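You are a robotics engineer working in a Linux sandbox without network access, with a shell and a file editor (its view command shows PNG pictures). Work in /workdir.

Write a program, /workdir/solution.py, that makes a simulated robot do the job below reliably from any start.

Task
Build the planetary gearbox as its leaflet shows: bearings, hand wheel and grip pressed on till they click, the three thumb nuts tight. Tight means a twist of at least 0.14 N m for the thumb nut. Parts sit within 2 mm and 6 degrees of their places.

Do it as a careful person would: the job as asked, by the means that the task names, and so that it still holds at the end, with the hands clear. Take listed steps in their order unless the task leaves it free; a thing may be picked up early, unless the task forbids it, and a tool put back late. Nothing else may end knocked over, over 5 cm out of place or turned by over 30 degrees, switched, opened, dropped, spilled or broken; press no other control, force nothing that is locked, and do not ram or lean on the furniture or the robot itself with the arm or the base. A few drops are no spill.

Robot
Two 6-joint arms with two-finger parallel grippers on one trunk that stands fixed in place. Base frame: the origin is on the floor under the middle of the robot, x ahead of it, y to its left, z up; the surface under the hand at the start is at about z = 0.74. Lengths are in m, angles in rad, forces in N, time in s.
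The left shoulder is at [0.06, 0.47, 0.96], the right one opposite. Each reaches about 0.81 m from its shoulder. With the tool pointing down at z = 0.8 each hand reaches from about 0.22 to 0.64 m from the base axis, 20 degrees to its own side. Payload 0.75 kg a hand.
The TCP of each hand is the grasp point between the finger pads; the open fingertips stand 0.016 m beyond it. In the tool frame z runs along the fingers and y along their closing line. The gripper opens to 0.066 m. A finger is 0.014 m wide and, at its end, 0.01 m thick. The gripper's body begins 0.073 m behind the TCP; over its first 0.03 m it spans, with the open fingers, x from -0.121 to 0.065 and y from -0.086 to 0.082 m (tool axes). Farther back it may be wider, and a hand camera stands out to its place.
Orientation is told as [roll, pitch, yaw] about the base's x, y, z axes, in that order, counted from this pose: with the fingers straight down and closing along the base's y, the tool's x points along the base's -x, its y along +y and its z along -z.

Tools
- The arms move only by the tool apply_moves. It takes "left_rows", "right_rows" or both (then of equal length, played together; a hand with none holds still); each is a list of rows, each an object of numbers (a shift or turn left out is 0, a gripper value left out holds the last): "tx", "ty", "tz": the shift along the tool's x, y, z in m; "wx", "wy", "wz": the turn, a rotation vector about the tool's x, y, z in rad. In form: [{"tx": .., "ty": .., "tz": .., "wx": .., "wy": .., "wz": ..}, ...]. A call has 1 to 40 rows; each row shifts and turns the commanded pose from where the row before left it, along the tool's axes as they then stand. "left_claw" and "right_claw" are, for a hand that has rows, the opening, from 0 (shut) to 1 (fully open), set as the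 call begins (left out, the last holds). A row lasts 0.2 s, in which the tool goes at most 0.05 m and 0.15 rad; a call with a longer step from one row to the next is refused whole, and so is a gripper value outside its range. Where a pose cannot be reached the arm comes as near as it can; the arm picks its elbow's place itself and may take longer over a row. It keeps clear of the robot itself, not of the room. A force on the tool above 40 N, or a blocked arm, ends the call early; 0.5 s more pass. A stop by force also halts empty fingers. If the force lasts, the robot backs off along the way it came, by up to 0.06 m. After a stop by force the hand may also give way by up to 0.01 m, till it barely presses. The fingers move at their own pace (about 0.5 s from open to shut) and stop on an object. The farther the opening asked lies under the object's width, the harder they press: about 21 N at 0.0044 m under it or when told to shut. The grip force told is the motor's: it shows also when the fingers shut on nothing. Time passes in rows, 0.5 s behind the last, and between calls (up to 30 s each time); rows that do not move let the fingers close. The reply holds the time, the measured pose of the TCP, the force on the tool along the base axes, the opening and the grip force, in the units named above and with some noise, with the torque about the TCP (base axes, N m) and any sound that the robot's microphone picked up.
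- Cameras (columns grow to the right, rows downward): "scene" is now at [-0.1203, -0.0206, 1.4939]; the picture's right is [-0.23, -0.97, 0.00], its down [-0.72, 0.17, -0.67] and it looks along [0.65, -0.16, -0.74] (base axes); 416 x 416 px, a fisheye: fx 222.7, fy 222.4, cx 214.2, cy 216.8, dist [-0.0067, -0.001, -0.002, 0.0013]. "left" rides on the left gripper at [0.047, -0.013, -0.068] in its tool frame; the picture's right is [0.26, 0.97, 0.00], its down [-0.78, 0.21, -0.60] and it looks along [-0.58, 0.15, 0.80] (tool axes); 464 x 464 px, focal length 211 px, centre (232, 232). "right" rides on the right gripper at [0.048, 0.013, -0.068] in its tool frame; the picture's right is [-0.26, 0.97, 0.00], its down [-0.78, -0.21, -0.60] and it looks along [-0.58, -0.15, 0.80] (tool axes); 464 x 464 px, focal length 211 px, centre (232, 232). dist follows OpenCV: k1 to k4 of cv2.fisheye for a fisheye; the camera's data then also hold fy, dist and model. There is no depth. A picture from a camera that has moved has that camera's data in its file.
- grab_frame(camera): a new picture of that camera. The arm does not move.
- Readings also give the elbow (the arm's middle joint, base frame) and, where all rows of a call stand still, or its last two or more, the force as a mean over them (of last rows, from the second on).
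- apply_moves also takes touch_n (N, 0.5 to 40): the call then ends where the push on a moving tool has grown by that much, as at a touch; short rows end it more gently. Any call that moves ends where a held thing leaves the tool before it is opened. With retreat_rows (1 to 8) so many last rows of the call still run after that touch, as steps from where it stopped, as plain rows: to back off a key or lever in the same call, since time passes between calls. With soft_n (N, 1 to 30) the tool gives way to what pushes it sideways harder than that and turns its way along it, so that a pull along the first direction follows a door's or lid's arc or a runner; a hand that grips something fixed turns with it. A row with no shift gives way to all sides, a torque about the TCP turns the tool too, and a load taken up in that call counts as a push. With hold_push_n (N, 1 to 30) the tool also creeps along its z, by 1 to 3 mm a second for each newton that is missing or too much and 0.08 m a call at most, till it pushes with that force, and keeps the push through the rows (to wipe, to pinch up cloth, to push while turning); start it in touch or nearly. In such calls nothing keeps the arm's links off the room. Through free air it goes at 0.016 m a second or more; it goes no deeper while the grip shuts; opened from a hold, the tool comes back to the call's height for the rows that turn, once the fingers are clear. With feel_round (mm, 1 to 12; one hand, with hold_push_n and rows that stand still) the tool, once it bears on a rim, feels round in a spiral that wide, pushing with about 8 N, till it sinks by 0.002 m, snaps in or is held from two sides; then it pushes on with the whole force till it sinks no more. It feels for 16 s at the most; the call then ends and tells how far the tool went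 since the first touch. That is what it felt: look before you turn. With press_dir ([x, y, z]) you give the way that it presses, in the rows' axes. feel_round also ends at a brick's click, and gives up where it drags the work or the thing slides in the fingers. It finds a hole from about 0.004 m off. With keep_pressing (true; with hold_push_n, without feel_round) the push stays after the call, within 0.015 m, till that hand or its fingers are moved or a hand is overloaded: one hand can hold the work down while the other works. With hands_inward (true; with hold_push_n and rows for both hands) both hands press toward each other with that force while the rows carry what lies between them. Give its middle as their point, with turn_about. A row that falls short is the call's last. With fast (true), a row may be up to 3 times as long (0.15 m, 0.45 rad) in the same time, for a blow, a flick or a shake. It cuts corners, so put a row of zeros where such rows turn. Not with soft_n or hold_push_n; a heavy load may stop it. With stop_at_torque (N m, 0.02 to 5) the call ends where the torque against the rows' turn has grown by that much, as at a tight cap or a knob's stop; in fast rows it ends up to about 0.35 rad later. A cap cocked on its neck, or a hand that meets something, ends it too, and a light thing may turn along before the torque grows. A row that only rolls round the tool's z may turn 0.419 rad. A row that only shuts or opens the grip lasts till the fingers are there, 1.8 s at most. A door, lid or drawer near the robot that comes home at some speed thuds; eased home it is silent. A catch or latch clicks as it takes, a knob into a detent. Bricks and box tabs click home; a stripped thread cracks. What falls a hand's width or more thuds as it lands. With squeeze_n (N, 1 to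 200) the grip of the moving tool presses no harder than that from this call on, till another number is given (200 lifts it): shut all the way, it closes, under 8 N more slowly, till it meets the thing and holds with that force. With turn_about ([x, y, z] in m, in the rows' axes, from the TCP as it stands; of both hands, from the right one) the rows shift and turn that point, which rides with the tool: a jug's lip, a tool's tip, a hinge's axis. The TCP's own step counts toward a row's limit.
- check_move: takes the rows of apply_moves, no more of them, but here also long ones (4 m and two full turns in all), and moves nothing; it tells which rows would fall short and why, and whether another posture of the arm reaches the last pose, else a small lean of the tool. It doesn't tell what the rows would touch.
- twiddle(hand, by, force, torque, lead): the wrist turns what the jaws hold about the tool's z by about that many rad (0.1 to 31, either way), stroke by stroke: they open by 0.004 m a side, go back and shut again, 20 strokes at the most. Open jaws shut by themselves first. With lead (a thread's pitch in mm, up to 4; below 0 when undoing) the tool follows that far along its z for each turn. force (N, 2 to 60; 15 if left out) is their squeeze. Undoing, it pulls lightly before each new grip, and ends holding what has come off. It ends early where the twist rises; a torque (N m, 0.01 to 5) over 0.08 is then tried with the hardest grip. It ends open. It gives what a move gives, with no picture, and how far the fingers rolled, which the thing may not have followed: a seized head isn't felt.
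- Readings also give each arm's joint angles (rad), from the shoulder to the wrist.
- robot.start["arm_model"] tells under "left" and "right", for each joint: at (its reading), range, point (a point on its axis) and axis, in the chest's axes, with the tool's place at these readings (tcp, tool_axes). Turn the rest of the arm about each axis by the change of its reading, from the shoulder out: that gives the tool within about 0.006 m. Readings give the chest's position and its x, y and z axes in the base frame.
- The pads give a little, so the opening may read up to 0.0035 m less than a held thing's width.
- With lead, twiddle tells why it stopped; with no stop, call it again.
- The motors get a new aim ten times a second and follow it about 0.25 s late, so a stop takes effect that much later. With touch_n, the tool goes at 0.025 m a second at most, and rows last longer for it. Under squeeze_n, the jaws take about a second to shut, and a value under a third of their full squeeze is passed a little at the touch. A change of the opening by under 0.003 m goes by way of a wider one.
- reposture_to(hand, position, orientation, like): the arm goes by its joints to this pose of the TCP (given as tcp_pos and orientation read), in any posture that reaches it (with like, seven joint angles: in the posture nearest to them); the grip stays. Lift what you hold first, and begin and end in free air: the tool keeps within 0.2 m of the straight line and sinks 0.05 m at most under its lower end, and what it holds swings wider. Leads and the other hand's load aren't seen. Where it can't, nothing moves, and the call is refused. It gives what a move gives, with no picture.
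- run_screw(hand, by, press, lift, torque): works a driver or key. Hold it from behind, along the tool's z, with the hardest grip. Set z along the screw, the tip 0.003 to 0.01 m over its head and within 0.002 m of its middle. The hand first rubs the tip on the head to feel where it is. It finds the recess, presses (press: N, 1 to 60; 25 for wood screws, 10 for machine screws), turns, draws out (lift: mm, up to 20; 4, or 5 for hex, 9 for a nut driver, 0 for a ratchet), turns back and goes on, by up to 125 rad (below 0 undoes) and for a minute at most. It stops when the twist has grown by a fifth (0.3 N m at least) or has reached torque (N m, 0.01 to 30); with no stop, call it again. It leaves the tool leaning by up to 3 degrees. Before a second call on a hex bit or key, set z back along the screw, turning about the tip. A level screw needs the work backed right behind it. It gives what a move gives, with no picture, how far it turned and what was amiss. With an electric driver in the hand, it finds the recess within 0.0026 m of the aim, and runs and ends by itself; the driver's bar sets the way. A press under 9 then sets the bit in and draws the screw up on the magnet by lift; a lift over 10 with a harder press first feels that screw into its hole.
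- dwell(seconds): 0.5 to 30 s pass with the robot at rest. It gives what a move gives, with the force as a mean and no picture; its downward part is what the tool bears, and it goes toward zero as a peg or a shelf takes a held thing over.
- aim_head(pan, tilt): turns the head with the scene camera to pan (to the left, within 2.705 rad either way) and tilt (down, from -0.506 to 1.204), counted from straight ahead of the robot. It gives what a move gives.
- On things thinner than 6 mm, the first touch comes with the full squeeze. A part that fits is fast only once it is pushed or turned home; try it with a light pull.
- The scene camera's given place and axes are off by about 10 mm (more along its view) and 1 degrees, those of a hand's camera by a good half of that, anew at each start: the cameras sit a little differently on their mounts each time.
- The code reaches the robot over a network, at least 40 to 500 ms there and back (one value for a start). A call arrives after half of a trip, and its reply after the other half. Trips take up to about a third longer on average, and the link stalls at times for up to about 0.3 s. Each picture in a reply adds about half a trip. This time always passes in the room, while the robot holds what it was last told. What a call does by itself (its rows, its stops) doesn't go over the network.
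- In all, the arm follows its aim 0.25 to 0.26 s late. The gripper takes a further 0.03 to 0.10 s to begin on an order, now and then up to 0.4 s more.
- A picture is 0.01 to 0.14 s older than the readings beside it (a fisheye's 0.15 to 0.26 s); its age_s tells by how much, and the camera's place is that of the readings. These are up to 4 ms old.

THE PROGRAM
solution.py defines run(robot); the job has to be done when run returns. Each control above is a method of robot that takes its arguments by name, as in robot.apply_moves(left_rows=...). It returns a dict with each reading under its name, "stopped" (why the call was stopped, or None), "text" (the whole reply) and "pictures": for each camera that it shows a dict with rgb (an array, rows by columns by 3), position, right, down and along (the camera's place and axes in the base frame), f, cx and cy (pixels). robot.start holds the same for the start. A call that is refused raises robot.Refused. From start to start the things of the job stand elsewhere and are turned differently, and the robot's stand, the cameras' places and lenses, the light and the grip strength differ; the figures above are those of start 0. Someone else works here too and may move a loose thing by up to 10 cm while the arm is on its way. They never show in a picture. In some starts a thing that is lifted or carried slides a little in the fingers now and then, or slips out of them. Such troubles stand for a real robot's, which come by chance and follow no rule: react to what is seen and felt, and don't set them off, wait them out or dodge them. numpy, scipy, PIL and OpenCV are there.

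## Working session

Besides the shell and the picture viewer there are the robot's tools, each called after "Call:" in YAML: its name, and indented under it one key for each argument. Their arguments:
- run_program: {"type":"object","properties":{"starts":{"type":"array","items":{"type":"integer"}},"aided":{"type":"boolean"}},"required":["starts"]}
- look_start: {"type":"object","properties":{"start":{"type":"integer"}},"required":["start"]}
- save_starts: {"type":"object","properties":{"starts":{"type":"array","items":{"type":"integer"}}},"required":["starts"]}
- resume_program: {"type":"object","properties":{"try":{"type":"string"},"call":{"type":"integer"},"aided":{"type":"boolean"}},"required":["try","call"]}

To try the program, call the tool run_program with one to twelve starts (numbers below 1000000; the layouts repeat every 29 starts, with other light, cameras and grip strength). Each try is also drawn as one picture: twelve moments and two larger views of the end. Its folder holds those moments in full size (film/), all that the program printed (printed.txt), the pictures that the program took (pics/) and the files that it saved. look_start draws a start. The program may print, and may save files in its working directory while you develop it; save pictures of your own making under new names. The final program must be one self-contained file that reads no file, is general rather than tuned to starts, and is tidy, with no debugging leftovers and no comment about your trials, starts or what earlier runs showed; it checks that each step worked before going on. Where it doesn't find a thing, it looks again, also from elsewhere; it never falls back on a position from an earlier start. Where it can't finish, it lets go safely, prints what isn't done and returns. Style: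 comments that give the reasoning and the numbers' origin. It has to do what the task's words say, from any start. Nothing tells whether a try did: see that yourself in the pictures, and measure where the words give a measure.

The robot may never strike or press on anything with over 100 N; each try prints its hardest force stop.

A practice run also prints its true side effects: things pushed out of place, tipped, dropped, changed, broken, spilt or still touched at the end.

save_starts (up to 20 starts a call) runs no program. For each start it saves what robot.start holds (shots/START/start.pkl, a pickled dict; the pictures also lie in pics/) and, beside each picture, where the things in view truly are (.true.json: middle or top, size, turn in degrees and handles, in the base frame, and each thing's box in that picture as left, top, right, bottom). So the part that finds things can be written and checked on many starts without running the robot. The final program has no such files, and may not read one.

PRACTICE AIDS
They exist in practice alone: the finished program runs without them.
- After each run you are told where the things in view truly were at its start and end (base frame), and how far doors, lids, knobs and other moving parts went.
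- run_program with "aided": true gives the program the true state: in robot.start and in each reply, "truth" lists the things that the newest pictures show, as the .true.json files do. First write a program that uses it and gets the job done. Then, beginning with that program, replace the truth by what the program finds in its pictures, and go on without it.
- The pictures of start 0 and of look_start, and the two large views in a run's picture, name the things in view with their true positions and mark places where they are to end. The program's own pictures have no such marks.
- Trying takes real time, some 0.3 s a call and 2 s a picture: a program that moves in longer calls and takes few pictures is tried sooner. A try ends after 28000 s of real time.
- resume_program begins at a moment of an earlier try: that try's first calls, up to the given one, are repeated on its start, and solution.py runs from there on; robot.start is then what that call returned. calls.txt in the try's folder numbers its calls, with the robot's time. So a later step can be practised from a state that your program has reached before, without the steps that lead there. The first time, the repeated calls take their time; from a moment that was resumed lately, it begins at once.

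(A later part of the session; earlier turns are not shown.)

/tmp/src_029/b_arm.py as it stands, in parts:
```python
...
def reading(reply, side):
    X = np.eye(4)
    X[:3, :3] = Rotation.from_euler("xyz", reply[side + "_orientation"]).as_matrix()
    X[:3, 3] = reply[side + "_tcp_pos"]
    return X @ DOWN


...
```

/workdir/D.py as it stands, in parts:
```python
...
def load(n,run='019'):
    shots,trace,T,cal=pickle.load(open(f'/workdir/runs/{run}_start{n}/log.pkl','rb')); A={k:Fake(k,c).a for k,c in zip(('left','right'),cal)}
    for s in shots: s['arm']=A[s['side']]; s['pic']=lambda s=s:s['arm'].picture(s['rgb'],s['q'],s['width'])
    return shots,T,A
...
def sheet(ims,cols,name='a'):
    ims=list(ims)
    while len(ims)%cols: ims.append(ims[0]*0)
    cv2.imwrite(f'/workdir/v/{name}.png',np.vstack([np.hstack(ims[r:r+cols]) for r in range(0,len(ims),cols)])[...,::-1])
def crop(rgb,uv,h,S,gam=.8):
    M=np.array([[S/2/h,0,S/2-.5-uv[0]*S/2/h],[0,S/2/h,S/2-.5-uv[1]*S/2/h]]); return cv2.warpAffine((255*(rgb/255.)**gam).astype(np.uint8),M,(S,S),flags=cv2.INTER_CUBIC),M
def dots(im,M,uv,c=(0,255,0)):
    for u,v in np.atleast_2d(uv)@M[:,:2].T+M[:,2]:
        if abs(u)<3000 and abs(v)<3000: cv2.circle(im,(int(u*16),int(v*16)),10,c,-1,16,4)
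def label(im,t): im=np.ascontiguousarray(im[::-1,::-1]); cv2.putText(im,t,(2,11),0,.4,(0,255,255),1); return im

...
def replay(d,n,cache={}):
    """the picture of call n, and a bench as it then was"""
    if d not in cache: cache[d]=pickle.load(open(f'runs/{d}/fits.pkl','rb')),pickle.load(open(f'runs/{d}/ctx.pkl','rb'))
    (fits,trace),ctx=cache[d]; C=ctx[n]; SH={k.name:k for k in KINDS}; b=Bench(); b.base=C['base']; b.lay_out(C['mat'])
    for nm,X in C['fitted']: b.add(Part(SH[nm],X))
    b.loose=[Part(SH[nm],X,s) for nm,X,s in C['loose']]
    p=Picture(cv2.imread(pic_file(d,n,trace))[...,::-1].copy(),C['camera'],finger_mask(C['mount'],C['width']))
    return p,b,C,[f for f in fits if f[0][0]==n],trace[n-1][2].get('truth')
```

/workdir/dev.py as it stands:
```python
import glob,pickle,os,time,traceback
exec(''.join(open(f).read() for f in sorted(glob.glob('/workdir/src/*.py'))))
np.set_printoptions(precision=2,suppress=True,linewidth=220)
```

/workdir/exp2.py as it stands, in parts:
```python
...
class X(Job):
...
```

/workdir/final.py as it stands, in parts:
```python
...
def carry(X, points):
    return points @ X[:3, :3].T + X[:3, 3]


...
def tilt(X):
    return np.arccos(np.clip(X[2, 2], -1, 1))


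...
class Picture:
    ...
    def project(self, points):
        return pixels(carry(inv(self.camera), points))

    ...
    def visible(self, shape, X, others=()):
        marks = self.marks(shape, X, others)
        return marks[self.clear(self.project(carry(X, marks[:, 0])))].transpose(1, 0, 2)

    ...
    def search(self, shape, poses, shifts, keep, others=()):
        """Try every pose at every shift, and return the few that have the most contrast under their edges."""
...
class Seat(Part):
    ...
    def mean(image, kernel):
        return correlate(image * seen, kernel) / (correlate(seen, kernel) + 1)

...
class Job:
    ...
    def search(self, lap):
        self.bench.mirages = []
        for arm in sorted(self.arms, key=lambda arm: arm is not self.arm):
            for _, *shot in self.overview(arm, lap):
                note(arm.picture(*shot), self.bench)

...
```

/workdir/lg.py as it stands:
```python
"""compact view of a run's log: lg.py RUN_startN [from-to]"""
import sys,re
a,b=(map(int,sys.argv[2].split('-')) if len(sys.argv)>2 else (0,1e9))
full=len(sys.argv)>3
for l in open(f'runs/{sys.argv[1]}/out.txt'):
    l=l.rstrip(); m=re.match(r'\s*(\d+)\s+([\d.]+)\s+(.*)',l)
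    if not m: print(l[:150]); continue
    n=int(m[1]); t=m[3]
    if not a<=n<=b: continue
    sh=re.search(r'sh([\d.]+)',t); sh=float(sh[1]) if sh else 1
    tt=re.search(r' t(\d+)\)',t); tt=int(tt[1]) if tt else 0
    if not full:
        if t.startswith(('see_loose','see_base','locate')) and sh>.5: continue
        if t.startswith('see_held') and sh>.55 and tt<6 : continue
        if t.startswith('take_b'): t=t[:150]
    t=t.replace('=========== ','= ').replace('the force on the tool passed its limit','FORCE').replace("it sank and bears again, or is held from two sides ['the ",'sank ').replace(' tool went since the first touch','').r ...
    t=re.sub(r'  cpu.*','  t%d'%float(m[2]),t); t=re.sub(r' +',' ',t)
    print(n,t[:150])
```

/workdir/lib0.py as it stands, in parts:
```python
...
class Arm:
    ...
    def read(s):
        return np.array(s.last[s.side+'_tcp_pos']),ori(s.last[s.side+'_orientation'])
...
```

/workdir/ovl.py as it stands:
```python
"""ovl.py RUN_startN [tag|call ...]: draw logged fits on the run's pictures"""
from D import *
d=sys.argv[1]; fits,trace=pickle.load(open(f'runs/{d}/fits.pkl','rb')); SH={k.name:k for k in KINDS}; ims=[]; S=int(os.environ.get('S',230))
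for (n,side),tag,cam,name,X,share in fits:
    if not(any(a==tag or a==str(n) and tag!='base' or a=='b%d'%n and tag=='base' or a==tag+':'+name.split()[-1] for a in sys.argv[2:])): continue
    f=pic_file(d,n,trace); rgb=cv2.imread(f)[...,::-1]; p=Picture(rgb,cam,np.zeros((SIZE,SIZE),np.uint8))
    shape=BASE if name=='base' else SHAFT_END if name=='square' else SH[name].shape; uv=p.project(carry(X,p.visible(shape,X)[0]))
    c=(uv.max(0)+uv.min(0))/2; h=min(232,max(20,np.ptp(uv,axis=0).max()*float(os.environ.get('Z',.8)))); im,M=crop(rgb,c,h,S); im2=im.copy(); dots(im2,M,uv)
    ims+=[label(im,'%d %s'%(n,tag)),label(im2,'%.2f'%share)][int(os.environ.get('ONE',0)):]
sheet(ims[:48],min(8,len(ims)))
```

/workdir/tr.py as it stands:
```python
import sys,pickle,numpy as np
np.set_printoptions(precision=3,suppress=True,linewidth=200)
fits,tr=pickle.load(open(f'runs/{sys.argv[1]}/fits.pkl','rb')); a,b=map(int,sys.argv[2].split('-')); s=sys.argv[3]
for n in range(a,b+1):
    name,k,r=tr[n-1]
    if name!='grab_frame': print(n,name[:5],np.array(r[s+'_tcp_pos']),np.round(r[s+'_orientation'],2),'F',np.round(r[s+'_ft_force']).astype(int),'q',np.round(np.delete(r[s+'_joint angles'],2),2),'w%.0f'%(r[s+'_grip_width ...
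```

```bash
cd /workdir && python3 - <<'EOF'
from D import *
ims=[]
for s in (214,219,220):
    f=sorted(glob.glob(f'runs/029_start{s}/pics/000_scene.png'))[0]; ims.append(cv2.resize(cv2.imread(f)[...,::-1],(620,620),interpolation=cv2.INTER_CUBIC))
sheet(ims,3)
EOF
for s in 214 219 220; do python3 lg.py 029_start$s 60-75 2>&1 | grep take_bear | cut -c1-220; done; cat harness.py | head -70; ls shots | head -50 | tr '\n' ' '
```

```text
69 take_bearings base [408.8 143.3] 0, 25 loose: sun :35 plan:88,85,80 ball:98,97,92,91 ring:90 spac:96,93,85,75,63,54,42 carr:92 thum:98,97,85 hand:97
69 take_bearings base [339.7 15.6] 24, 26 loose: sun :38 plan:88,86,83 ball:89,80,73,71,60,55,52 ring:87 spac:94,87,74,60,46,39 carr:96 thum:99,97,95 
69 take_bearings base [445.5 37.6] 55, 30 loose: sun :71,47,38 plan:85,83,82 ball:97,94,92,91,64,63,63 ring:86 spac:93,90,88,83,70,61,61 carr:98 thum:
"""Development wrapper: runs src/*.py with a log (out.txt) and the fits drawn later by ovl.py (fits.pkl)."""
import os
os.environ['OMP_NUM_THREADS']='1'; os.environ['OPENBLAS_NUM_THREADS']='1'
from dev import *
import dev,sys,resource
cv2.setNumThreads(1)
TK={'sun gear':SUN,'planet gear':PLANET,'ball bearing':BEARING,'ring gear':RING,'spacer':SPACER,'three-armed carrier':CARRIER,'thumb nut':NUT,'hand wheel':WHEEL,'crank grip':GRIP}
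mm=lambda v:(np.asarray(v)*1e3).round(1)
class S: n=0; t=0; truth=None; fits=[]; job=None; pic=None; depth=0; trace=[]; tn=0; limit=1e9; cam=None; ctx={}; wall=time.time()
def log(*a): print('%4d %6.1f'%(S.n,S.t),' '*S.depth,*a)
_call=Link.call
def call(s,name,**k):
    r=_call(s,name,**k); S.n+=1; S.t=r.get('time',S.t)
    if r.get('truth'): S.truth=r['truth']; S.tn=S.n
    S.trace.append((name,{a:b for a,b in k.items() if 'rows' not in a},{a:b for a,b in r.items() if a not in('pictures','arm_model','text')}))
    if name=='grab_frame': S.pic=(S.n,k['camera'])
    extra=[l for l in r['text'].split('\n') if not l.startswith(('left_','right_','time','chest','head ','stops so','left joints','right joints','stopped in'))]
    if name!='grab_frame' and (r['stopped'] or extra): log('!',(r['stopped'] or '').replace('; the commanded pose is now the measured one','').replace('stopped in ','')[:90],str(extra)[:200])
    return r
Link.call=call
def true(kind,p):
    if not S.truth or S.tn!=S.n: return ''
    t=min([t for t in S.truth if TK.get(t['name']) is kind],key=lambda t:np.linalg.norm(np.array(t['centre'])-p),default=None)
    if t is None or np.linalg.norm(np.subtract(t['centre'],p))>.06: return 'T(-)'
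    b=[u for u in S.truth if u['name']=='gearbox base']
    rel=np.subtract(t['centre'],b[0]['centre']) if b else [9,9,9]; r=np.hypot(*rel[:2])*1e3
    return 'T(%d,%d %sf%.0f y%d t%d)'%(*mm(t['centre'][:2]),'r%.0f '%r if r<90 else '',(t['centre'][2]-t['size'][2]/2-MAT)*1e3,t['yaw'],t['tilt'])
def keep(tag,picture,name,fit): S.fits.append((S.pic,tag,picture.camera,name,fit.pose,fit.share))
_look=Arm.look
def look(a):
    p=_look(a); j=S.job; b=j.bench
    S.ctx[S.n]=dict(side=a.side,camera=p.camera,mount=a.mount,tool=a.tool,width=a.width,base=b.base,mat=b.mat,held=j.held and (j.held.kind.name,j.held.pose),fitted=[(q.kind.name,q.pose) for q in b.fitted],loose=[(q.kind.name,q.pose,q.score) for q in b.loose]); return p
Arm.look=look
def wrapm(name,after=None,before=None,owner=None):
    owner=owner or Job; f=getattr(owner,name)
    def g(*a,**k):
        if before: log(name,before(*a,**k)); S.depth+=1
        c=time.process_time()
        try: r=f(*a,**k)
        finally:
            if before: S.depth-=1
        if after:
            m=after(r,*a,**k); c=time.process_time()-c
            if m is not None: log(name,'>',m,'cpu%.1f'%c if c>3 else '')
        return r
    setattr(owner,name,g)
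deg=lambda x:round(float(np.degrees(x)),1)
def a_held(f,j,p,first=False): keep('held',p,j.held.kind.name,f); X=j.arm.tool@j.held.pose; return '%s t%.1f f%.1f sh%.2f %s%s'%(mm(j.held.pose[:3,3]),deg(tilt(X)),(X[2,3]-MAT)*1e3,f.share,'w%.1f '%(j.arm.width*1e3)*first,true(j.held.kind,X[:3,3]))
def a_base(f,j,p,seat=None):
    keep('base',p,'base',f); d=gap(j.bench.base,getattr(S,'B',j.bench.base)); S.B=j.bench.base
    return '%s %.1f sh%.2f'%(mm(d[3:]),deg(d[2]),f.share) if f.share<.55 or np.linalg.norm(d[3:])>.003 or abs(d[2])>.03 else None
def a_loose(f,j,p,part,first): keep('loose',p,part.kind.name,f); return '%s t%.0f sh%.2f'%(mm(part.pose[:3,3]),deg(tilt(f.pose)),f.share)
def a_locate(f,p,part,b): keep('locate',p,part.kind.name,f); return '%s t%.0f sh%.2f sc%.2f %s'%(mm(f.pose[:3,3]),deg(tilt(f.pose)),f.share,part.score,true(part.kind,part.middle))
def a_sight(f,j,p,seat): keep('sight',p,seat.kind.name,f); return '%s t%.1f y%.0f sh%.2f %s'%(mm((f.pose-j.bench.place(seat))[:3,3]),deg(tilt(f.pose)),deg(heading(f.pose[:,0])),f.share,true(seat.kind,f.pose[:3,3]))
wrapm('see_held',a_held); wrapm('see_base',a_base); wrapm('see_loose',a_loose); wrapm('locate',a_locate,owner=dev); wrapm('sight',a_sight)
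def b_build(j,s):
    dump()
    if S.t>S.limit: raise GiveUp('time limit')
    return '=========== %s  cpu %.0f rss %d wall %.0f'%(s.kind.name,time.process_time(),resource.getrusage(0).ru_maxrss//1024,time.time()-S.wall)
wrapm('build',None,b_build)
wrapm('plan',lambda r,j,p,s:'%s lean%.2f z%.1f'%(r[0].side,lean(r[1]),(r[1][2,3]-MAT)*1e3))
wrapm('line_up',lambda r,j,s,X:'%s lean%.2f q2 %.2f'%(mm(j.offset(s)),lean(r),j.arm.joints[2]))
wrapm('passes',lambda r,j,s,h,p,f,l:'%s gate%.0f %s F%+.1f'%(r,h*1e3,mm(j.offset(s)),j.arm.push-f))
wrapm('twist',lambda r,j,a:'%.2f %s'%(r,[t[2][j.arm.side+'_ft_torque'][2] for t in S.trace[max(i for i,t in enumerate(S.trace) if t[1].get("squeeze_n")==200)+1:]]))
for m in('set_down','recover','search'): wrapm(m,None,lambda *a:'')
wrapm('poise',lambda r,a,X,an:'%s %s bias %s'%(r,mm((a.tool-X)[:3,3]),mm(a.bias)),owner=Arm); wrapm('drawing',lambda r,b,a:str(mm(r)),owner=Bench); wrapm('draw_base',lambda r,j:'%s %.0f'%(mm(j.bench.base[:2,3]),deg(heading(j.bench.base[:,0]))))
wrapm('tamp',lambda r,j,s,p,f:'%d N felt %.1f'%(f,r*1e3))
wrapm('take_bearings',lambda r,j,lap:'base %s %.0f, %d loose: %s'%(mm(j.bench.base[:2,3]),deg(heading(j.bench.base[:,0])),len(j.bench.loose),' '.join('%s:%s'%(k.name[:4],','.join('%d'%min(99,p.score*100) for p in j.bench.loose if p.kind is k)) for k in KINDS)))
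def probe(j,tag):
    a=j.arm; T=a.link.reply[a.side+'_ft_torque'][2]; Fz=a.link.reply[a.side+'_ft_force'][2]
0 1 10 11 12 13 14 15 16 17 18 19 2 3 4 5 6 7 8 9 
```

View /workdir/v/a.png

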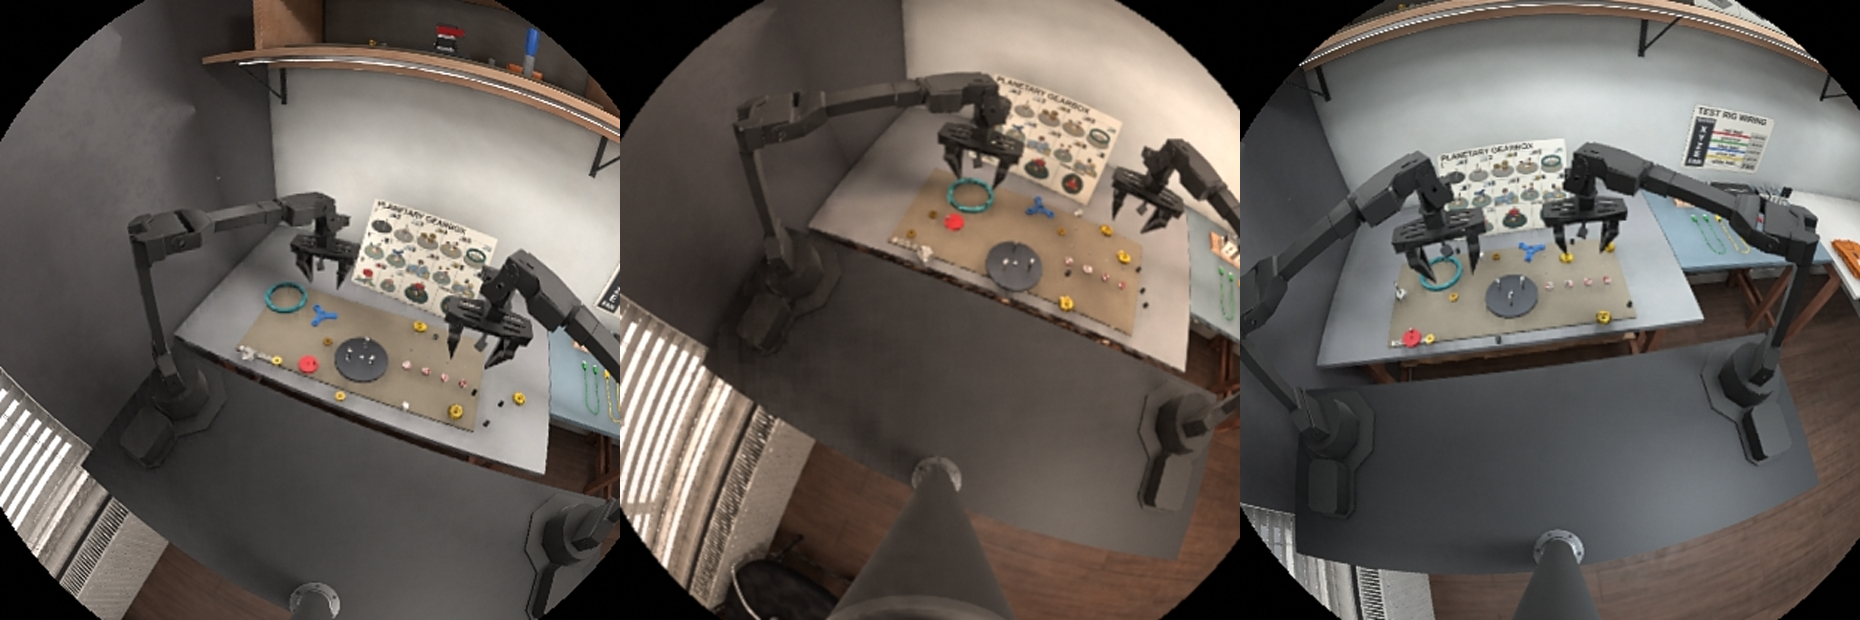

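```bash
cd /workdir && python3 lg.py 029_start214 69-330 full 2>&1 | grep -v "^no hand" | cut -c1-150 | head -20; echo; python3 lg.py 029_start219 1340-1420 full 2>&1 | cut -c1-150 | grep -A14 "= grip"; grep "locate" runs/029_start219/out.txt | tail -n +24| awk '{print $5,$6,$7,$8,$9,$10,$11}' | grep -v "\[ *4[01]" | head -20;  echo; python3 lg.py 029_start220 1101-1122 full 2>&1 | cut -c1-150 | head -20; python3 tr.py 029_start220 1106-1121 right 2>&1 | cut -c1-200; cat ov2.py
```

```text
69 take_bearings base [408.8 143.3] 0, 25 loose: sun :35 plan:88,85,80 ball:98,97,92,91 ring:90 spac:96,93,85,75,63,54,42 carr:92 thum:98,97,85 hand:9
69 drawing [0. 0. 0.]
69 draw_base [408.8 143.3] 0
69 build = sun gear t94
73 locate [292.6 437.2 751.2] t21 sh0.90 sc0.35
73 search
130 search
194 locate [670.8 15.1 762.2] t106 sh1.00 sc0.39
194 recover
201 locate [ 666.2 -121.3 762.7] t106 sh1.00 sc0.40
201 recover
204 search
261 search
322 locate [671. 9.1 763. ] t106 sh0.96 sc0.39
322 recover
329 locate [ 667.6 -116.4 762.7] t106 sh1.00 sc0.36
329 recover
Stopped: the sun gear could not be fitted. Not fitted: sun gear, planet gear, planet gear, planet gear, ball bearing, ball bearing, ball bearing, ring

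[ 612.9 -121.7 743.1] t4 sh0.60 sc0.51
[ 679.5 -118.2 748.1] t90 sh0.39 sc0.66
[293.9 243.8 756.7] t90 sh0.82 sc0.37 
[293.6 268.4 756.3] t90 sh0.76 sc0.37 
[692.2 -98.6 748.5] t90 sh0.23 sc0.37 
[293.4 266.1 754.7] t90 sh0.77 sc0.37 
[682.8 -83.9 740. ] t0 sh0.38 sc0.40
[293.8 266.4 754.3] t90 sh0.82 sc0.39 
[293.4 244.2 755.4] t90 sh0.82 sc0.37 
[ 698.3 -340. 748. ] t90 sh0.00
[293.9 244.1 756.3] t90 sh0.76 sc0.37 
[293.2 244.6 755.4] t90 sh0.80 sc0.38 
[ 679.2 -118.8 749.1] t90 sh0.39 sc0.48
[294. 243.9 755.1] t90 sh0.82 sc0.40 
[292.9 274.3 756.4] t90 sh0.69 sc0.37 
[ 680. -118.8 748.1] t90 sh0.39 sc0.49
[293.7 266.7 754.1] t90 sh0.77 sc0.42 
[293. 265.5 756.3] t90 sh0.72 sc0.37 
[ 680.1 -118.5 748.5] t90 sh0.44 sc0.68
[293.4 266.2 755. ] t90 sh0.71 sc0.39

the carrier is no longer where it was
1101 build = spacer t1583
1105 locate [302.6 80.8 745.4] t90 sh0.86 sc0.93
1105 plan right lean0.60 z12.0 cpu4.5
1112 see_loose [302.3 79.3 745.8] t90 sh0.77
1115 see_loose [302. 79.3 746. ] t90 sh0.81
1119 ! ['heard: thud']
the fingers' opening does not fit the spacer
1120 recover
1121 ! ['heard: thud']
the fingers' opening does not fit the spacer
Stopped: no spacer was found. Not fitted: spacer, hand wheel, grip
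1106 apply [ 0.321 -0.44   1.006] [ 0.   -0.33  0.11] F [-1  0  0] q [ 0.11 -0.52  2.27  0.01  1.05 -0.01] w66  [-0.03 -0.48  1.25]
1107 repos [ 0.321 -0.44   1.006] [ 0.   -0.33  0.11] F [0 0 1] q [ 0.11 -0.52  2.27  0.01  1.05 -0.01] w66  [-0.03 -0.48  1.25]
1108 apply [ 0.321 -0.44   1.006] [ 0.   -0.33  0.11] F [-1 -1  0] q [ 0.11 -0.52  2.27  0.01  1.05 -0.01] w66  [-0.03 -0.48  1.25]
1109 apply [0.305 0.084 0.899] [ 0.   -0.59  0.12] F [ -6 -23  -1] q [ 1.32  0.83  0.92 -0.58  1.22  1.36] w66  [ 0.13 -0.21  1.12]
1110 repos [0.306 0.085 0.9  ] [ 0.   -0.59  0.12] F [ -4 -16   0] q [ 1.33  0.83  0.91 -0.59  1.22  1.36] w66  [ 0.13 -0.21  1.12]
1111 apply [0.305 0.083 0.804] [ 0.01 -0.59  0.12] F [0 4 4] q [ 1.32  0.95  1.02 -0.64  1.04  1.5 ] w28  [ 0.13 -0.2   1.08]
1113 apply [0.307 0.081 0.782] [ 0.01 -0.59  0.12] F [-2 -4  4] q [ 1.32  0.99  1.03 -0.66  1.    1.53] w28  [ 0.13 -0.2   1.08]
1114 apply [0.309 0.082 0.781] [ 0.   -0.59  0.12] F [-1 -2  4] q [ 1.32  0.99  1.02 -0.66  1.    1.53] w28  [ 0.13 -0.19  1.07]
1116 apply [0.31  0.085 0.76 ] [ 0.02 -0.6   0.12] F [-3 -4  4] q [ 1.32  1.04  1.   -0.68  0.97  1.55] w28  [ 0.13 -0.19  1.06]
1117 apply [0.311 0.086 0.761] [ 0.02 -0.6   0.11] F [-1 -4  5] q [ 1.32  1.04  1.   -0.68  0.96  1.56] w28  [ 0.13 -0.19  1.06]
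1118 apply [0.311 0.086 0.76 ] [ 0.02 -0.6   0.11] F [0 4 4] q [ 1.32  1.04  1.   -0.69  0.96  1.57] w0  [ 0.13 -0.19  1.06]
1119 apply [0.313 0.087 0.804] [ 0.03 -0.6   0.11] F [ 1  6 -7] q [ 1.31  0.96  1.   -0.66  1.02  1.51] w0  [ 0.13 -0.2   1.08]
1121 apply [0.313 0.086 0.804] [ 0.03 -0.6   0.1 ] F [ 1  5 -6] q [ 1.31  0.96  1.   -0.65  1.02  1.5 ] w16  [ 0.13 -0.2   1.08]
"""ov2.py RUN_startN:call[:halfwidth] ... : crop about the call's last non-base fit, raw and overlaid"""
from D import *
ims=[]; S=int(os.environ.get('S',260)); SH={k.name:k for k in KINDS}
for a in sys.argv[1:]:
    d,n,*h=a.split(':'); n=int(n); d=os.environ.get('R','022')+'_start'+d if '_' not in d else d
    p,b,C,F,T=replay(d,n); F=[f for f in F if f[1]!='base']; _,tag,cam,name,X,share=F[-1]
    uv=p.project(carry(X,p.visible(SH[name].shape,X)[0])); im,M=crop(p.rgb,(uv.max(0)+uv.min(0))/2,float(h[0]) if h else float(os.environ.get('H',50)),S); raw=im.copy(); dots(im,M,uv)
    ims+=[label(raw,a)]*int(os.environ.get('RAW',1))+[label(im,'%s %s %.2f'%(a,tag,share))]*int(os.environ.get('OVL',1))
sheet(ims,min(int(os.environ.get('C',6)),len(ims)))
```

```bash
cd /workdir && python3 - <<'EOF'
from D import *
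ims=[]
for d,n,h in (('214',73,130),('214',194,130),('219',None,60),('220',1105,90),('220',1112,110),('220',1115,110)):
    d='029_start'+d
    fits,tr=pickle.load(open(f'runs/{d}/fits.pkl','rb'))
    if n is None:
        n=[f for f in fits if f[1]=='locate' and abs(f[4][0,3]-.6129)<.002][0][0][0]; print('grip call',n)
    p,b,C,F,T=replay(d,n); SH={k.name:k for k in KINDS}; _,tag,cam,name,X,share=[f for f in F if f[1]!='base'][-1]
    uv=p.project(carry(X,p.visible(SH[name].shape,X)[0])); im,M=crop(p.rgb,uv.mean(0),h,480); dots(im,M,uv)
    if '220' in d:
        dots(im,M,p.project(carry(b.mat,np.array([[-.16,y,0] for y in np.arange(-.3,.3,.005)]))),(255,0,0))
    ims.append(label(im,f'{d} {n} {share:.2f}'))
sheet(ims,3)
EOF
python3 lg.py 029_start219 1330-1420 full 2>&1 | cut -c1-150 | grep -v "^the" | tail -14;  grep take_bear runs/029_start219/out.txt | cut -c150-
```

```text
grip call 1135
1331 search
1395 locate [ 410.8 -288.2 744.7] t0 sh0.40 sc0.53
1402 locate [293.9 243.8 756.7] t90 sh0.82 sc0.37
1402 plan left lean0.85 z19.0 cpu3.6
1406 see_loose [292.9 249.8 755.1] t90 sh0.58
1409 see_loose [292.9 256.4 752.6] t88 sh0.51
1412 see_loose [292.8 264.8 752. ] t88 sh0.56
1414 see_loose [293.1 269.3 753.7] t90 sh0.57
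1419 recover
Stopped: the grip could not be fitted. Not fitted: grip
thum:99,97,95 hand:97 grip:59,47,46 cpu17.0
```

View /workdir/v/a.png

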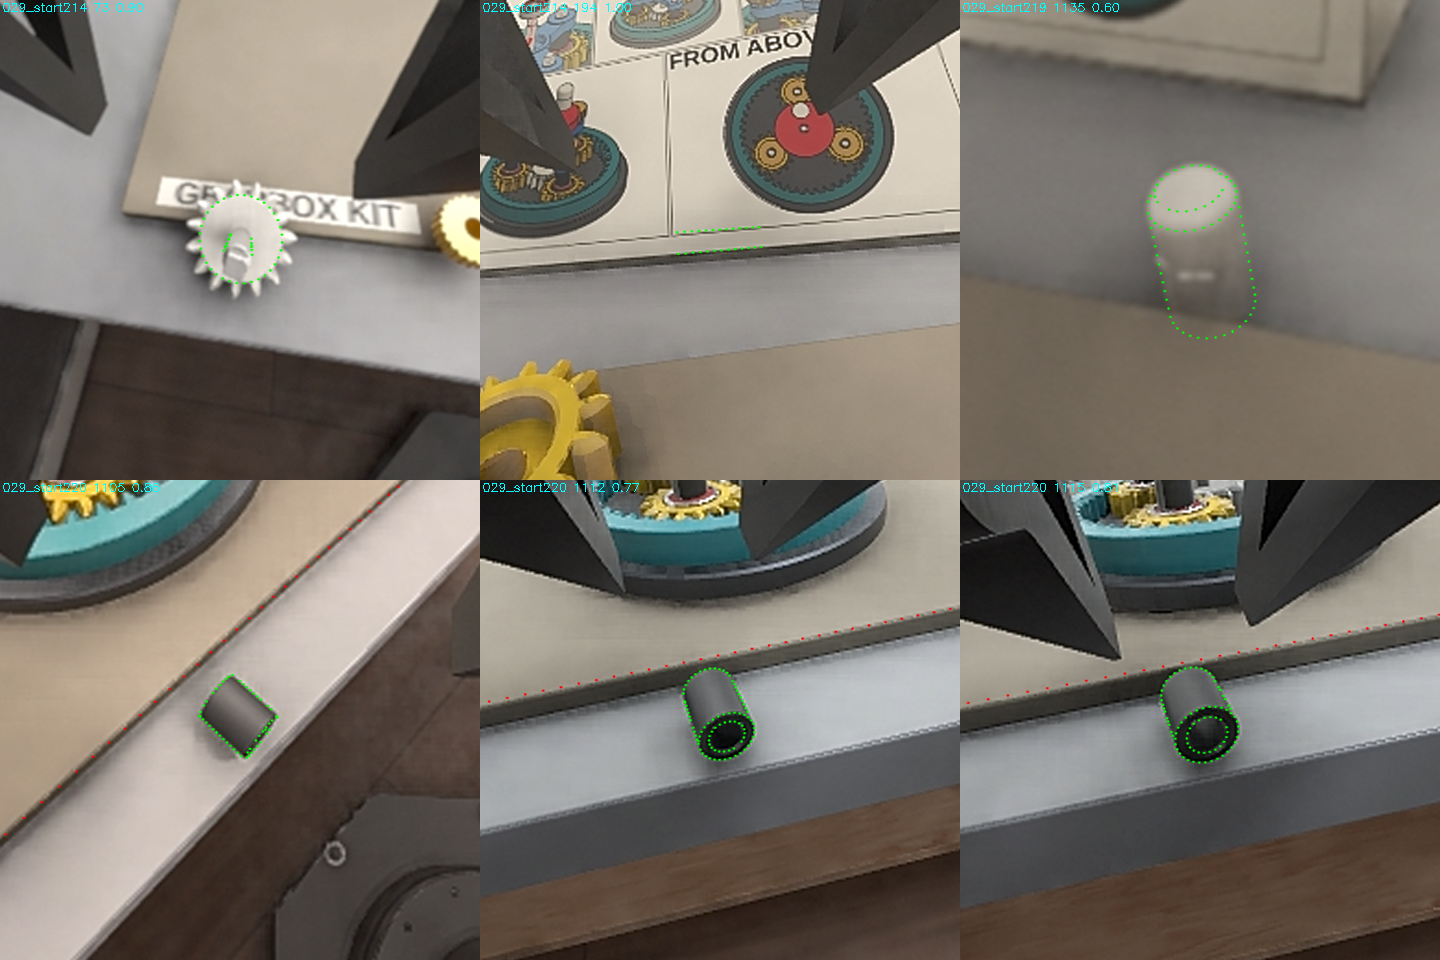

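```bash
cd /workdir && python3 - <<'EOF'
import glob,re,collections
R=collections.defaultdict(list)
for f in sorted(glob.glob('runs/02[589]_start*/out.txt')):
    L=open(f).read().split('\n'); kind=None
    for i,l in enumerate(L):
        m=re.search(r'=========== (.*?)  cpu',l)
        if m: kind=m.group(1)
        m=re.search(r'locate > \[ *(\S+) +(\S+) +(\S+?) *\] t(\d+) sh(\S+) sc(\S+)',l)
        if m:
            nxt=[]
            for q in L[i+1:i+12]:
                if 'locate >' in q or 'search' in q: break
                nxt.append(q)
            real=any('see_held' in q for q in nxt); tried=any('plan >' in q or 'no hand' in q for q in nxt)
            R[kind,'lying' if 55<int(m.group(4))<140 else 'up','real' if real else 'fail' if tried else 'rej'].append((float(m.group(5)),float(m.group(6)),f[5:-8].replace('_start',':')+':'+l.split()[0],m.group(1)[:3],m.group(2)))
for k in sorted(R):
    v=sorted(R[k],reverse=k[2]!='real'); print(k,len(v),[(a,b) if k[2]=='real' else (a,b,c,x,y) for a,b,c,x,y in v[:3]], 'med',v[len(v)//2][0])
EOF
sed -n 120,277p src/b_arm.py
```

```text
('ball bearing', 'lying', 'fail') 5 [(0.5, 0.81, '025:22:1267', '404', '-446.2'), (0.48, 0.66, '028:210:1031', '376', '-443.4'), (0.46, 0.79, '025:22:1459', '347', '-446.6')] med 0.46
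('ball bearing', 'lying', 'rej') 88 [(0.59, 0.36, '025:22:1267', '438', '-451.1'), (0.57, 0.42, '028:210:1031', '395', '-449.9'), (0.53, 0.45, '025:22:1380', '473', '-454.5')] med 0.0
('ball bearing', 'up', 'fail') 1 [(1.0, 0.92, '025:21:387', '411', '-22.6')] med 1.0
('ball bearing', 'up', 'real') 162 [(1.0, 0.82), (1.0, 0.83), (1.0, 0.84)] med 1.0
('carrier', 'up', 'fail') 8 [(0.77, 0.97, '028:205:793', '574', '-86.8'), (0.77, 0.97, '025:24:647', '567', '42.1'), (0.75, 0.97, '028:205:813', '573', '-87.2')] med 0.74
('carrier', 'up', 'real') 46 [(0.66, 0.96), (0.68, 0.94), (0.68, 0.96)] med 0.76
('grip', 'lying', 'fail') 10 [(0.82, 0.4, '029:219:2235', '294', '243.9'), (0.82, 0.39, '029:219:1810', '293', '266.4'), (0.82, 0.37, '029:219:1402', '293', '243.8')] med 0.77
('grip', 'lying', 'real') 2 [(0.75, 0.42), (0.86, 0.78)] med 0.86
('grip', 'lying', 'rej') 36 [(0.82, 0.37, '029:219:1842', '293', '244.2'), (0.8, 0.38, '029:219:2041', '293', '244.6'), (0.8, 0.37, '029:219:2852', '293', '231.3')] med 0.6
('grip', 'up', 'fail') 7 [(0.49, 0.55, '029:219:2834', '410', '-289.1'), (0.49, 0.47, '029:219:3211', '411', '-177.5'), (0.48, 0.58, '029:219:1609', '410', '-288.5')] med 0.48
('grip', 'up', 'real') 36 [(0.56, 0.85), (0.59, 0.8), (0.6, 0.51)] med 0.66
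('grip', 'up', 'rej') 103 [(0.7, 0.55, '029:219:1051', '616', '-119.6'), (0.69, 0.55, '025:73:1227', '628', '310.9'), (0.67, 0.59, '029:218:1407', '624', '310.8')] med 0.43
('hand wheel', 'up', 'fail') 2 [(0.88, 0.97, '025:23:1108', '325', '160.7'), (0.75, 0.95, '025:26:1086', '538', '68.8')] med 0.75
('hand wheel', 'up', 'real') 32 [(0.69, 0.94), (0.72, 0.92), (0.74, 0.94)] med 0.93
('hand wheel', 'up', 'rej') 1 [(0.08, 0.95, '028:200:1477', '548', '58.7')] med 0.08
('planet gear', 'lying', 'rej') 1 [(0.51, 0.59, '028:205:249', '388', '42.9')] med 0.51
('planet gear', 'up', 'fail') 8 [(0.95, 0.87, '028:205:138', '377', '-47.3'), (0.89, 0.89, '028:201:105', '521', '149.1'), (0.89, 0.86, '025:63:108', '489', '67.3')] med 0.86
('planet gear', 'up', 'real') 131 [(0.5, 0.95), (0.53, 0.6), (0.67, 0.87)] med 0.88
('planet gear', 'up', 'rej') 2 [(0.5, 0.61, '028:205:181', '378', '34.5'), (0.46, 0.92, '029:218:384', '407', '41.1')] med 0.46
('ring gear', 'up', 'real') 37 [(0.96, 0.85), (0.98, 0.81), (0.98, 0.85)] med 1.0
('spacer', 'lying', 'fail') 3 [(0.86, 0.93, '029:220:1105', '302', '80.8'), (0.68, 0.44, '029:220:1340', '342', '354.'), (0.62, 0.89, '028:206:1953', '317', '-48.')] med 0.68
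('spacer', 'lying', 'real') 12 [(0.5, 0.93), (0.53, 0.63), (0.54, 0.88)] med 0.57
('spacer', 'lying', 'rej') 47 [(0.71, 0.39, '029:220:1358', '342', '363.3'), (0.57, 0.61, '028:206:1747', '250', '-287.2'), (0.57, 0.42, '029:220:1463', '342', '-497.8')] med 0.36
('spacer', 'up', 'fail') 16 [(0.91, 0.88, '029:215:1000', '334', '-215.'), (0.86, 0.88, '028:200:637', '303', '-198.'), (0.85, 0.93, '029:222:515', '569', '-168.')] med 0.62
('spacer', 'up', 'real') 167 [(0.5, 0.89), (0.55, 0.85), (0.61, 0.93)] med 0.85
('spacer', 'up', 'rej') 13 [(0.64, 0.86, '028:200:1242', '568', '10.6'), (0.63, 0.93, '028:200:1324', '574', '4.1'), (0.61, 0.96, '028:200:705', '577', '1.3')] med 0.45
('sun gear', 'lying', 'fail') 15 [(1.0, 0.46, '029:218:80', '650', '-104.2'), (1.0, 0.41, '029:214:602', '669', '9.3'), (1.0, 0.4, '029:214:201', '666', '-121.3')] med 1.0
('sun gear', 'up', 'real') 35 [(0.76, 0.74), (0.77, 0.77), (0.77, 0.81)] med 0.89
('sun gear', 'up', 'rej') 2 [(0.9, 0.35, '029:214:73', '292', '437.2'), (0.75, 0.46, '029:218:73', '289', '536.7')] med 0.75
('thumb nut', 'lying', 'real') 7 [(0.73, 0.77), (0.77, 0.72), (0.77, 0.79)] med 0.78
('thumb nut', 'up', 'fail') 3 [(1.0, 0.99, '025:62:997', '430', '377.1'), (0.98, 0.97, '025:62:890', '349', '405.6'), (0.88, 0.95, '025:28:768', '327', '266.7')] med 0.98
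('thumb nut', 'up', 'real') 110 [(0.67, 0.91), (0.71, 0.94), (0.8, 0.95)] med 0.9
            excess = np.max(np.linalg.norm(steps.reshape(-1, 2, 3), axis=2) / [ROW_TURN, ROW_SHIFT]) / pace
        self.command = poses[-1]
        return [dict(zip(("wx", "wy", "wz", "tx", "ty", "tz"), map(float, step))) for step in steps]

    def restart(self):
        self.goal, self.command = self.joints, reading(self.link.reply, self.side)
        self.lag, self.short, self.landings = np.zeros(6), np.zeros(6), 0
        self.bias = 2 * MM * UP  # a hand that is shaken mostly sinks

    def play(self, rows, opening=None, **options):
        if opening is not None:
            options[self.side + "_claw"] = float(np.clip(opening / FULL_OPENING, 0, 1))
        for first in range(0, len(rows), ROWS):
            reply = self.link.call("apply_moves", **{self.side + "_rows": rows[first:first + ROWS]}, **options)
            if reply["stopped"]:
                break
        if reply["stopped"] or "out of reach" in reply["text"]:
            self.restart()
        elif "hold_push_n" in options:  # the command has crept along the push and is left level with the tool
            way = reading(reply, self.side)[:3, :3] @ options["press_dir"]
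            now = reading(reply, self.side)
            self.command = shift(*way * (way @ (now - self.command)[:3, 3])) @ self.command
            goal = self.forward(self.goal)
            self.goal = self.inverse(shift(*way * (way @ (now - goal)[:3, 3])) @ goal)
        return reply

    def follow(self, poses, pace=1.0, **options):
        return self.play(self.rows([self.aim(X) for X in poses], pace), **options)

    def glide(self, poses, **options):
        """Follow poses through free air; returns why the hand was stopped, or None. A stop by force with the arm
        nearly stretched is taken up again more slowly."""
        for pace in (1, 0.4, 0.2):
            stopped = self.follow(poses, pace, **options)["stopped"]
            if "force" not in (stopped or "") or self.joints[2] > STRETCHED:
                break
            poses = poses[np.argmin([np.linalg.norm(gap(X, self.tool) * ([0.2] * 3 + [1] * 3)) for X in poses]):]
        return stopped

    def move(self, poses, **options):
        stopped = self.glide(poses, **options)
        if stopped:
            raise Mishap(f"the {self.side} arm was stopped: {stopped}")

    def grip(self, opening, rows=1, **options):
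        return self.play([{"tx": 0.0}] * rows, opening, **options)

    def sync(self):
        """Make the command known again; only in free air."""
        q = self.goal + self.drag(self.goal)
        X = self.forward(q)
        self.link.call("reposture_to", hand=self.side, position=X[:3, 3].tolist(), like=np.insert(q, 2, 0).tolist(),
                       orientation=Rotation.from_matrix((X @ DOWN)[:3, :3]).as_euler("xyz").tolist())
        self.command, self.landings = X, 0

    def snap(self):
        return self.link.call("grab_frame", camera=self.side)["pictures"][self.side]["rgb"]

    def picture(self, rgb, q, width):
        return Picture(rgb, self.actual(q) @ self.mount, finger_mask(self.mount, width))

    def look(self):
        return self.picture(self.snap(), self.joints, self.width)

    def view(self, point, distance, swing=0.0, pitch=0.0, roll=0.0):
        """The steepest tool pose, from that pitch on, whose camera has the point at that distance."""
        for pitch in np.arange(pitch, 1.1, 0.05):
            X = hand_pose(point, heading(point - self.shoulder) + swing, pitch) @ turn(2, roll)
            X = shift(*(point - carry(X @ self.mount, SIGHT * distance))) @ X
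            if self.reaches(X, 0.35):
                break
        return X

    def rise(self, height):
        start, n = self.tool, int(np.ceil(height / 0.02))
        return self.glide([raised(start, height * (k + 1) / n) for k in range(n)])

    def travel(self, X, height, opening=None):
        """Rise to the travel height, cross over and come down to X."""
        start = self.actual(self.goal)
        up = [raised(start, rise) for rise in np.arange(0.03, height - start[2, 3] + 0.029, 0.03)]
        a, b = self.aim(([start] + up)[-1]), self.aim(raised(X, max(0.0, height - X[2, 3])))
        n = int(np.abs(b - a).max() / 0.4) + 1
        across = [self.actual(a + (b - a) * (k + 1) / n) for k in range(n)]
        self.move(up + [raised(Y, max(0.0, height - Y[2, 3])) for Y in across])
        self.sync()
        down = [raised(X, rise) for rise in np.arange(0, height - X[2, 3], 0.04)[::-1]]
        if down or opening is not None:
            self.move(down or [X], opening=opening)

    def arrive(self, X, tolerance=0.65 * MM, tries=4, rise=0.024):
        """Come down to X until it is met sideways.

        Friction leaves each joint short of its aim, by much the same whenever it comes the same way. So the
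        hand always comes from above, with the joints that a descent hardly moves coming from one side, and
        the mean of what was missing is added to the next try's aim."""
        above, aside = self.aim(raised(X, rise)) - self.aim(X), np.array([0.008, 0, -0.008, 0.015, 0, 0.015])
        for _ in range(tries):
            goal = self.aim(raised(X, 3 * MM * (not self.landings)))  # the first landing may come out too low
            path = [goal + above * (1 - t) + aside * max(0, 1 - 1.5 * t) for t in np.arange(7) / 6]
            self.lag = self.lag + self.short / min(self.landings + 0.25, 3) * bool(self.landings)
            self.move([self.actual(q) for q in path])
            self.short, self.landings = goal - self.joints, self.landings + 1
            miss = gap(X, self.tool)
            if np.hypot(*miss[3:5]) < tolerance and np.linalg.norm(miss[:3]) < 0.015 and -0.007 < miss[5] < 0.004:
                break

    def sink(self, height, stride=6 * MM):
        """Command one move straight down to that height. The arm is soft: it presses with about 1 N for each mm
        that it is held short."""
        way, start = self.tool[2, 3] - height, self.actual(self.goal)
        n = int(np.ceil(way / stride))
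        if n > 0:
            self.follow([raised(start, -way * (k + 1) / n) for k in range(n)])
        return self.tool[2, 3] - height

    def lower(self, height):
        """Go on down to that height, making up once for what friction holds back."""
        if self.sink(height) > 1 * MM:
            self.sink(height)
        return self.tool[2, 3] - height

    def press(self, force, turns=(0.0,) * 5, about=None, **options):
        """Push straight down with that force, and meanwhile turn, row by row, about the vertical through a point."""
        start = self.tool
        way = (inv(self.forward(self.aim(start))) @ self.forward(self.aim(raised(start, -0.01))))[:3, 3] / 0.01
        if about is not None:
            options["turn_about"] = carry(inv(start), about).tolist()
        rows = [dict(zip(("wx", "wy", "wz"), map(float, -start[2, :3] * angle))) for angle in turns]
        return self.play(rows, hold_push_n=force, press_dir=(way / np.linalg.norm(way)).tolist(), **options)

    def poise(self, X, angle):
        """Roll the wrist to that angle with the TCP at X; True if it ends near enough to take a nut. A hand that
        is shaken creeps to where it is aimed, so it gets no lead against friction, but half of each miss."""
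        for swings in ([], [angle + 1.5], [angle + 1.5]):
            self.goal = np.r_[self.aim(shift(*self.bias) @ X)[:5], self.goal[5]]
            self.trend, self.lag = np.zeros(6), np.zeros(6)
            self.play(self.steps(self.goal + self.drag(self.goal), 1.0))
            for swing in swings + [angle]:
                self.roll(swing)
            miss = (X - self.tool)[:3, 3]
            self.bias = np.clip(self.bias + miss / 2, -8 * MM, 10 * MM)
            off = np.linalg.norm(miss / [2.5 * MM, 2.5 * MM, 4 * MM])
            if not 1 < off < 2.5:
                break
        return off < 1.6

    def roll(self, angle):
        """Turn the wrist alone, clockwise from above, to that angle. Returns the twist that then resists it."""
        by = angle - self.sense * self.goal[5]
        n = int(abs(by) / 0.4) + 1
        self.command, self.goal = self.command @ turn(2, by), self.goal + np.eye(6)[5] * self.sense * by
        return -np.dot(self.play([{"wz": float(by / n)}] * n)[self.side + "_ft_torque"], self.tool[:3, 2])


def hand_pose(point, yaw, pitch=0.0):
    """The tool at a point, closing level; it looks out along yaw and leans back from it by pitch."""
    return shift(*point) @ turn(2, yaw) @ turn(1, -pitch) @ DOWN
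```

```bash
cd /workdir && cat > t_dr.py <<'EOF'
from D import *
out=[]
for f in sorted(glob.glob('runs/02[89]_start*/fits.pkl')):
    d=f.split('/')[1]; fits,tr=pickle.load(open(f,'rb')); ctx=pickle.load(open(f'runs/{d}/ctx.pkl','rb'))
    L=[g for g in fits if g[1]=='loose']
    for g in L:
        n=g[0][0]; side=g[0][1]
        for m in range(n,min(n+4,len(tr))):
            if tr[m][0]=='grab_frame': break
            if tr[m][1].get(side+'_claw')==0:
                a,b=tr[n-1][2],tr[m-1][2]; X=reading(a,side); dv=(reading(b,side)-X)[:3,3]*1e3; y=X[:3,1]; x=np.cross(y,UP)
                out.append((abs(dv@y),abs(dv@x),d[9:]+':%d'%n,g[3],round(np.degrees(tilt(g[4]))),round(tr[m][2][side+'_grip_width']*1e3,1))); break
A=np.array([o[:2] for o in out]); print(len(A),np.percentile(A,[50,75,90,95,99],0).round(1).T)
for o in sorted(out,reverse=True)[:12]: print(np.round(o[:2],1),*o[2:])
print('lying'); 
for o in out:
    if 55<o[4]<140: print(np.round(o[:2],1),*o[2:],end=' | ')
EOF
python3 t_dr.py; sed -n 1,119p src/b_arm.py
```

```text
# ---------------------------------------------------------------- the arms

FULL_OPENING = 0.066
SIGHT = np.array([0.0, -0.41, 0.912])  # a camera's ray to the middle of what its fingers leave free
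STRETCHED = 0.95  # with less bend at the elbow, the joints' friction alone can read as 40 N
ROW_SHIFT, ROW_TURN, ROWS = 0.045, 0.135, 40  # a tenth under the robot's limits for a row; rows in a call


def reading(reply, side):
    X = np.eye(4)
    X[:3, :3] = Rotation.from_euler("xyz", reply[side + "_orientation"]).as_matrix()
    X[:3, 3] = reply[side + "_tcp_pos"]
    return X @ DOWN


def camera_pose(data):
    X = np.eye(4)
    X[:3, :3] = Rotation.from_matrix(np.c_[data["right"], data["down"], data["along"]]).as_matrix()
    X[:3, 3] = data["position"]
    return X


class Mishap(Exception):
    """Something did not go as planned; the step is begun again from a fresh look."""


class Link:
    """The robot, with its newest readings at hand."""

    def __init__(self, robot):
        self.robot, self.reply, self.clicks = robot, robot.start, 0

    def call(self, name, **arguments):
        try:
            reply = getattr(self.robot, name)(**arguments)
        except self.robot.Refused as refusal:
            raise Mishap(f"{name} was refused: {refusal}") from refusal
        if "left_tcp_pos" in reply:
            self.reply = reply
        heard = [line for line in reply["text"].splitlines() if line.startswith("heard")]
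        self.clicks += any("snap" in line or "click" in line for line in heard)
        return reply


class Arm(Chain):
    """One arm. Poses handed to it are true ones; its encoders read each joint off by a constant and a sag."""

    def __init__(self, link, side):
        super().__init__(side)
        self.link, self.side = link, side
        self.offsets, self.sag = np.zeros(6), np.zeros(2)
        self.mount = self.given_mount = inv(reading(link.reply, side)) @ camera_pose(link.reply["pictures"][side])
        self.trend = np.zeros(6)  # the way that each joint last moved
        self.restart()

    @property
    def joints(self):
        return self.inverse(reading(self.link.reply, self.side))

    @property
    def tool(self):
        return self.actual(self.joints)

    @property
    def width(self):
        return self.link.reply[self.side + "_grip_width"]

    @property
    def push(self):
        """How hard the hand seems to press down; the joints' friction adds 4 to 6 N while it sinks."""
        return self.link.reply[self.side + "_ft_force"][2]

    def error(self, q):
        return self.offsets + np.r_[0, self.sag * self.load(q), 0, 0, 0]

    def actual(self, q):
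        return self.forward(q + self.error(q))

    def aim(self, X):
        q = self.inverse(X, 0.18)
        return q - self.error(q - self.offsets)

    def reaches(self, X, margin=0.25):
        """The margin is the elbow's least bend: a nearly stretched arm cannot correct its reach."""
        if np.linalg.norm(X[:3, 3] - X[:3, 2] * WRIST_TO_TCP - self.shoulder) > 0.606:
            return False
        q = self.inverse(X) - self.offsets
        return q[2] > 0.2 + margin and q[4] > 0.25 and (q > JOINT_LOW).all() and (q < JOINT_HIGH).all()

    def works(self, X):
        """Whether the hand can come down to X from above."""
        return self.reaches(X) and self.reaches(raised(X, 0.06), 0.2)

    def drag(self, q):
        """How far the command leads the joints while they move as they last did (measured in free moves)."""
        lever = self.load(q)[0] - 0.3
        friction = np.array([3.5, 17 + 35 * lever, 9, 4, 6, 5]) * self.trend
        return (friction + [0, -8 - 45 * lever, 0, 0, 0, 0]) * 0.001 + self.lag

    def rows(self, path, pace=1.0):
        """Rows that take the joints through these angles; one that turns back first crosses its friction."""
        rows = []
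        for q in path:
            before, self.trend = self.trend, np.clip(self.trend + (q - self.goal) / 0.002, -1, 1)
            if np.abs(self.trend - before)[:3].max() > 0.9:
                rows += self.steps(self.goal + self.drag(self.goal), 1.0)
            rows += self.steps(q + self.drag(q), pace)
            self.goal = q
        return rows

    def steps(self, q, pace):
        """Rows that take the command to these angles, straight in the joints."""
        start, n, excess = self.inverse(self.command), 0, 2
        while excess > 1:
            n = max(n + 1, int(n * excess))
            poses = [self.command] + [self.forward(start + (q - start) * (k + 1) / n) for k in range(n)]
            steps = np.array([gap(inv(A) @ B, np.eye(4)) for A, B in zip(poses, poses[1:])])Traceback (most recent call last):
  File "/workdir/t_dr.py", line 11, in <module>
    a,b=tr[n-1][2],tr[m-1][2]; X=reading(a,side); dv=(reading(b,side)-X)[:3,3]*1e3; y=X[:3,1]; x=np.cross(y,UP)
                                 ~~~~~~~^^^^^^^^
  File "<string>", line 168, in reading
KeyError: 'left_orientation'
```

```bash
cd /workdir && sed -i 's/a,b=tr\[n-1\]\[2\],tr\[m-1\]\[2\]/a,b=tr[n-2][2],tr[m-1][2]/' t_dr.py && python3 t_dr.py
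```

```text
514 [[0.8 1.3 2.1 2.5 3.2]
 [0.5 0.9 1.5 1.9 3.3]]
[4.1 2.8] 220:1115 spacer 90 0.1
[3.6 1.4] 219:2248 grip 89 0.0
[3.5 0.4] 205:718 spacer 0 12.5
[3.5 0.1] 206:243 ball bearing 0 20.6
[3.3 0.5] 209:534 spacer 0 12.5
[3.2 0.9] 205:475 ball bearing 0 20.9
[3.2 0.6] 206:471 spacer 1 12.7
[3.2 3.3] 202:1005 spacer 88 12.9
[3.2 0.3] 223:299 ball bearing 0 20.7
[3.1 0.1] 206:295 ball bearing 0 20.9
[3.  0.7] 205:345 planet gear 1 40.6
[2.9 0.8] 209:668 carrier 1 15.1
lying
[0.5 0.4] 200:539 spacer 89 13.0 | [1.4 1.2] 200:961 thumb nut 91 22.8 | [0.3 0.3] 200:1091 thumb nut 89 23.0 | [3.2 3.3] 202:1005 spacer 88 12.9 | [1.2 0.6] 203:1075 grip 90 14.7 | [1.2 2.7] 206:1933 spacer 94 12.5 | [2. 1.] 206:2064 spacer 90 12.7 | [2.6 0.2] 207:1138 spacer 90 12.8 | [1.  0.6] 207:1164 spacer 89 12.6 | [1.2 1.3] 208:1088 spacer 90 12.7 | [2.9 2.1] 212:974 spacer 88 12.5 | [0.6 0.2] 217:899 thumb nut 87 23.0 | [2.  4.4] 219:1414 grip 90 0.0 | [0.7 0.2] 219:1819 grip 90 0.0 | [0.5 8.9] 219:2029 grip 97 0.0 | [3.6 1.4] 219:2248 grip 89 0.0 | [1.  0.2] 219:2443 grip 96 0.1 | [1.  0.2] 219:3424 grip 91 0.0 | [0.1 0.4] 219:3635 grip 94 26.4 | [4.1 2.8] 220:1115 spacer 90 0.1 | [2.9 0.4] 220:1347 spacer 89 0.0 | 
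```

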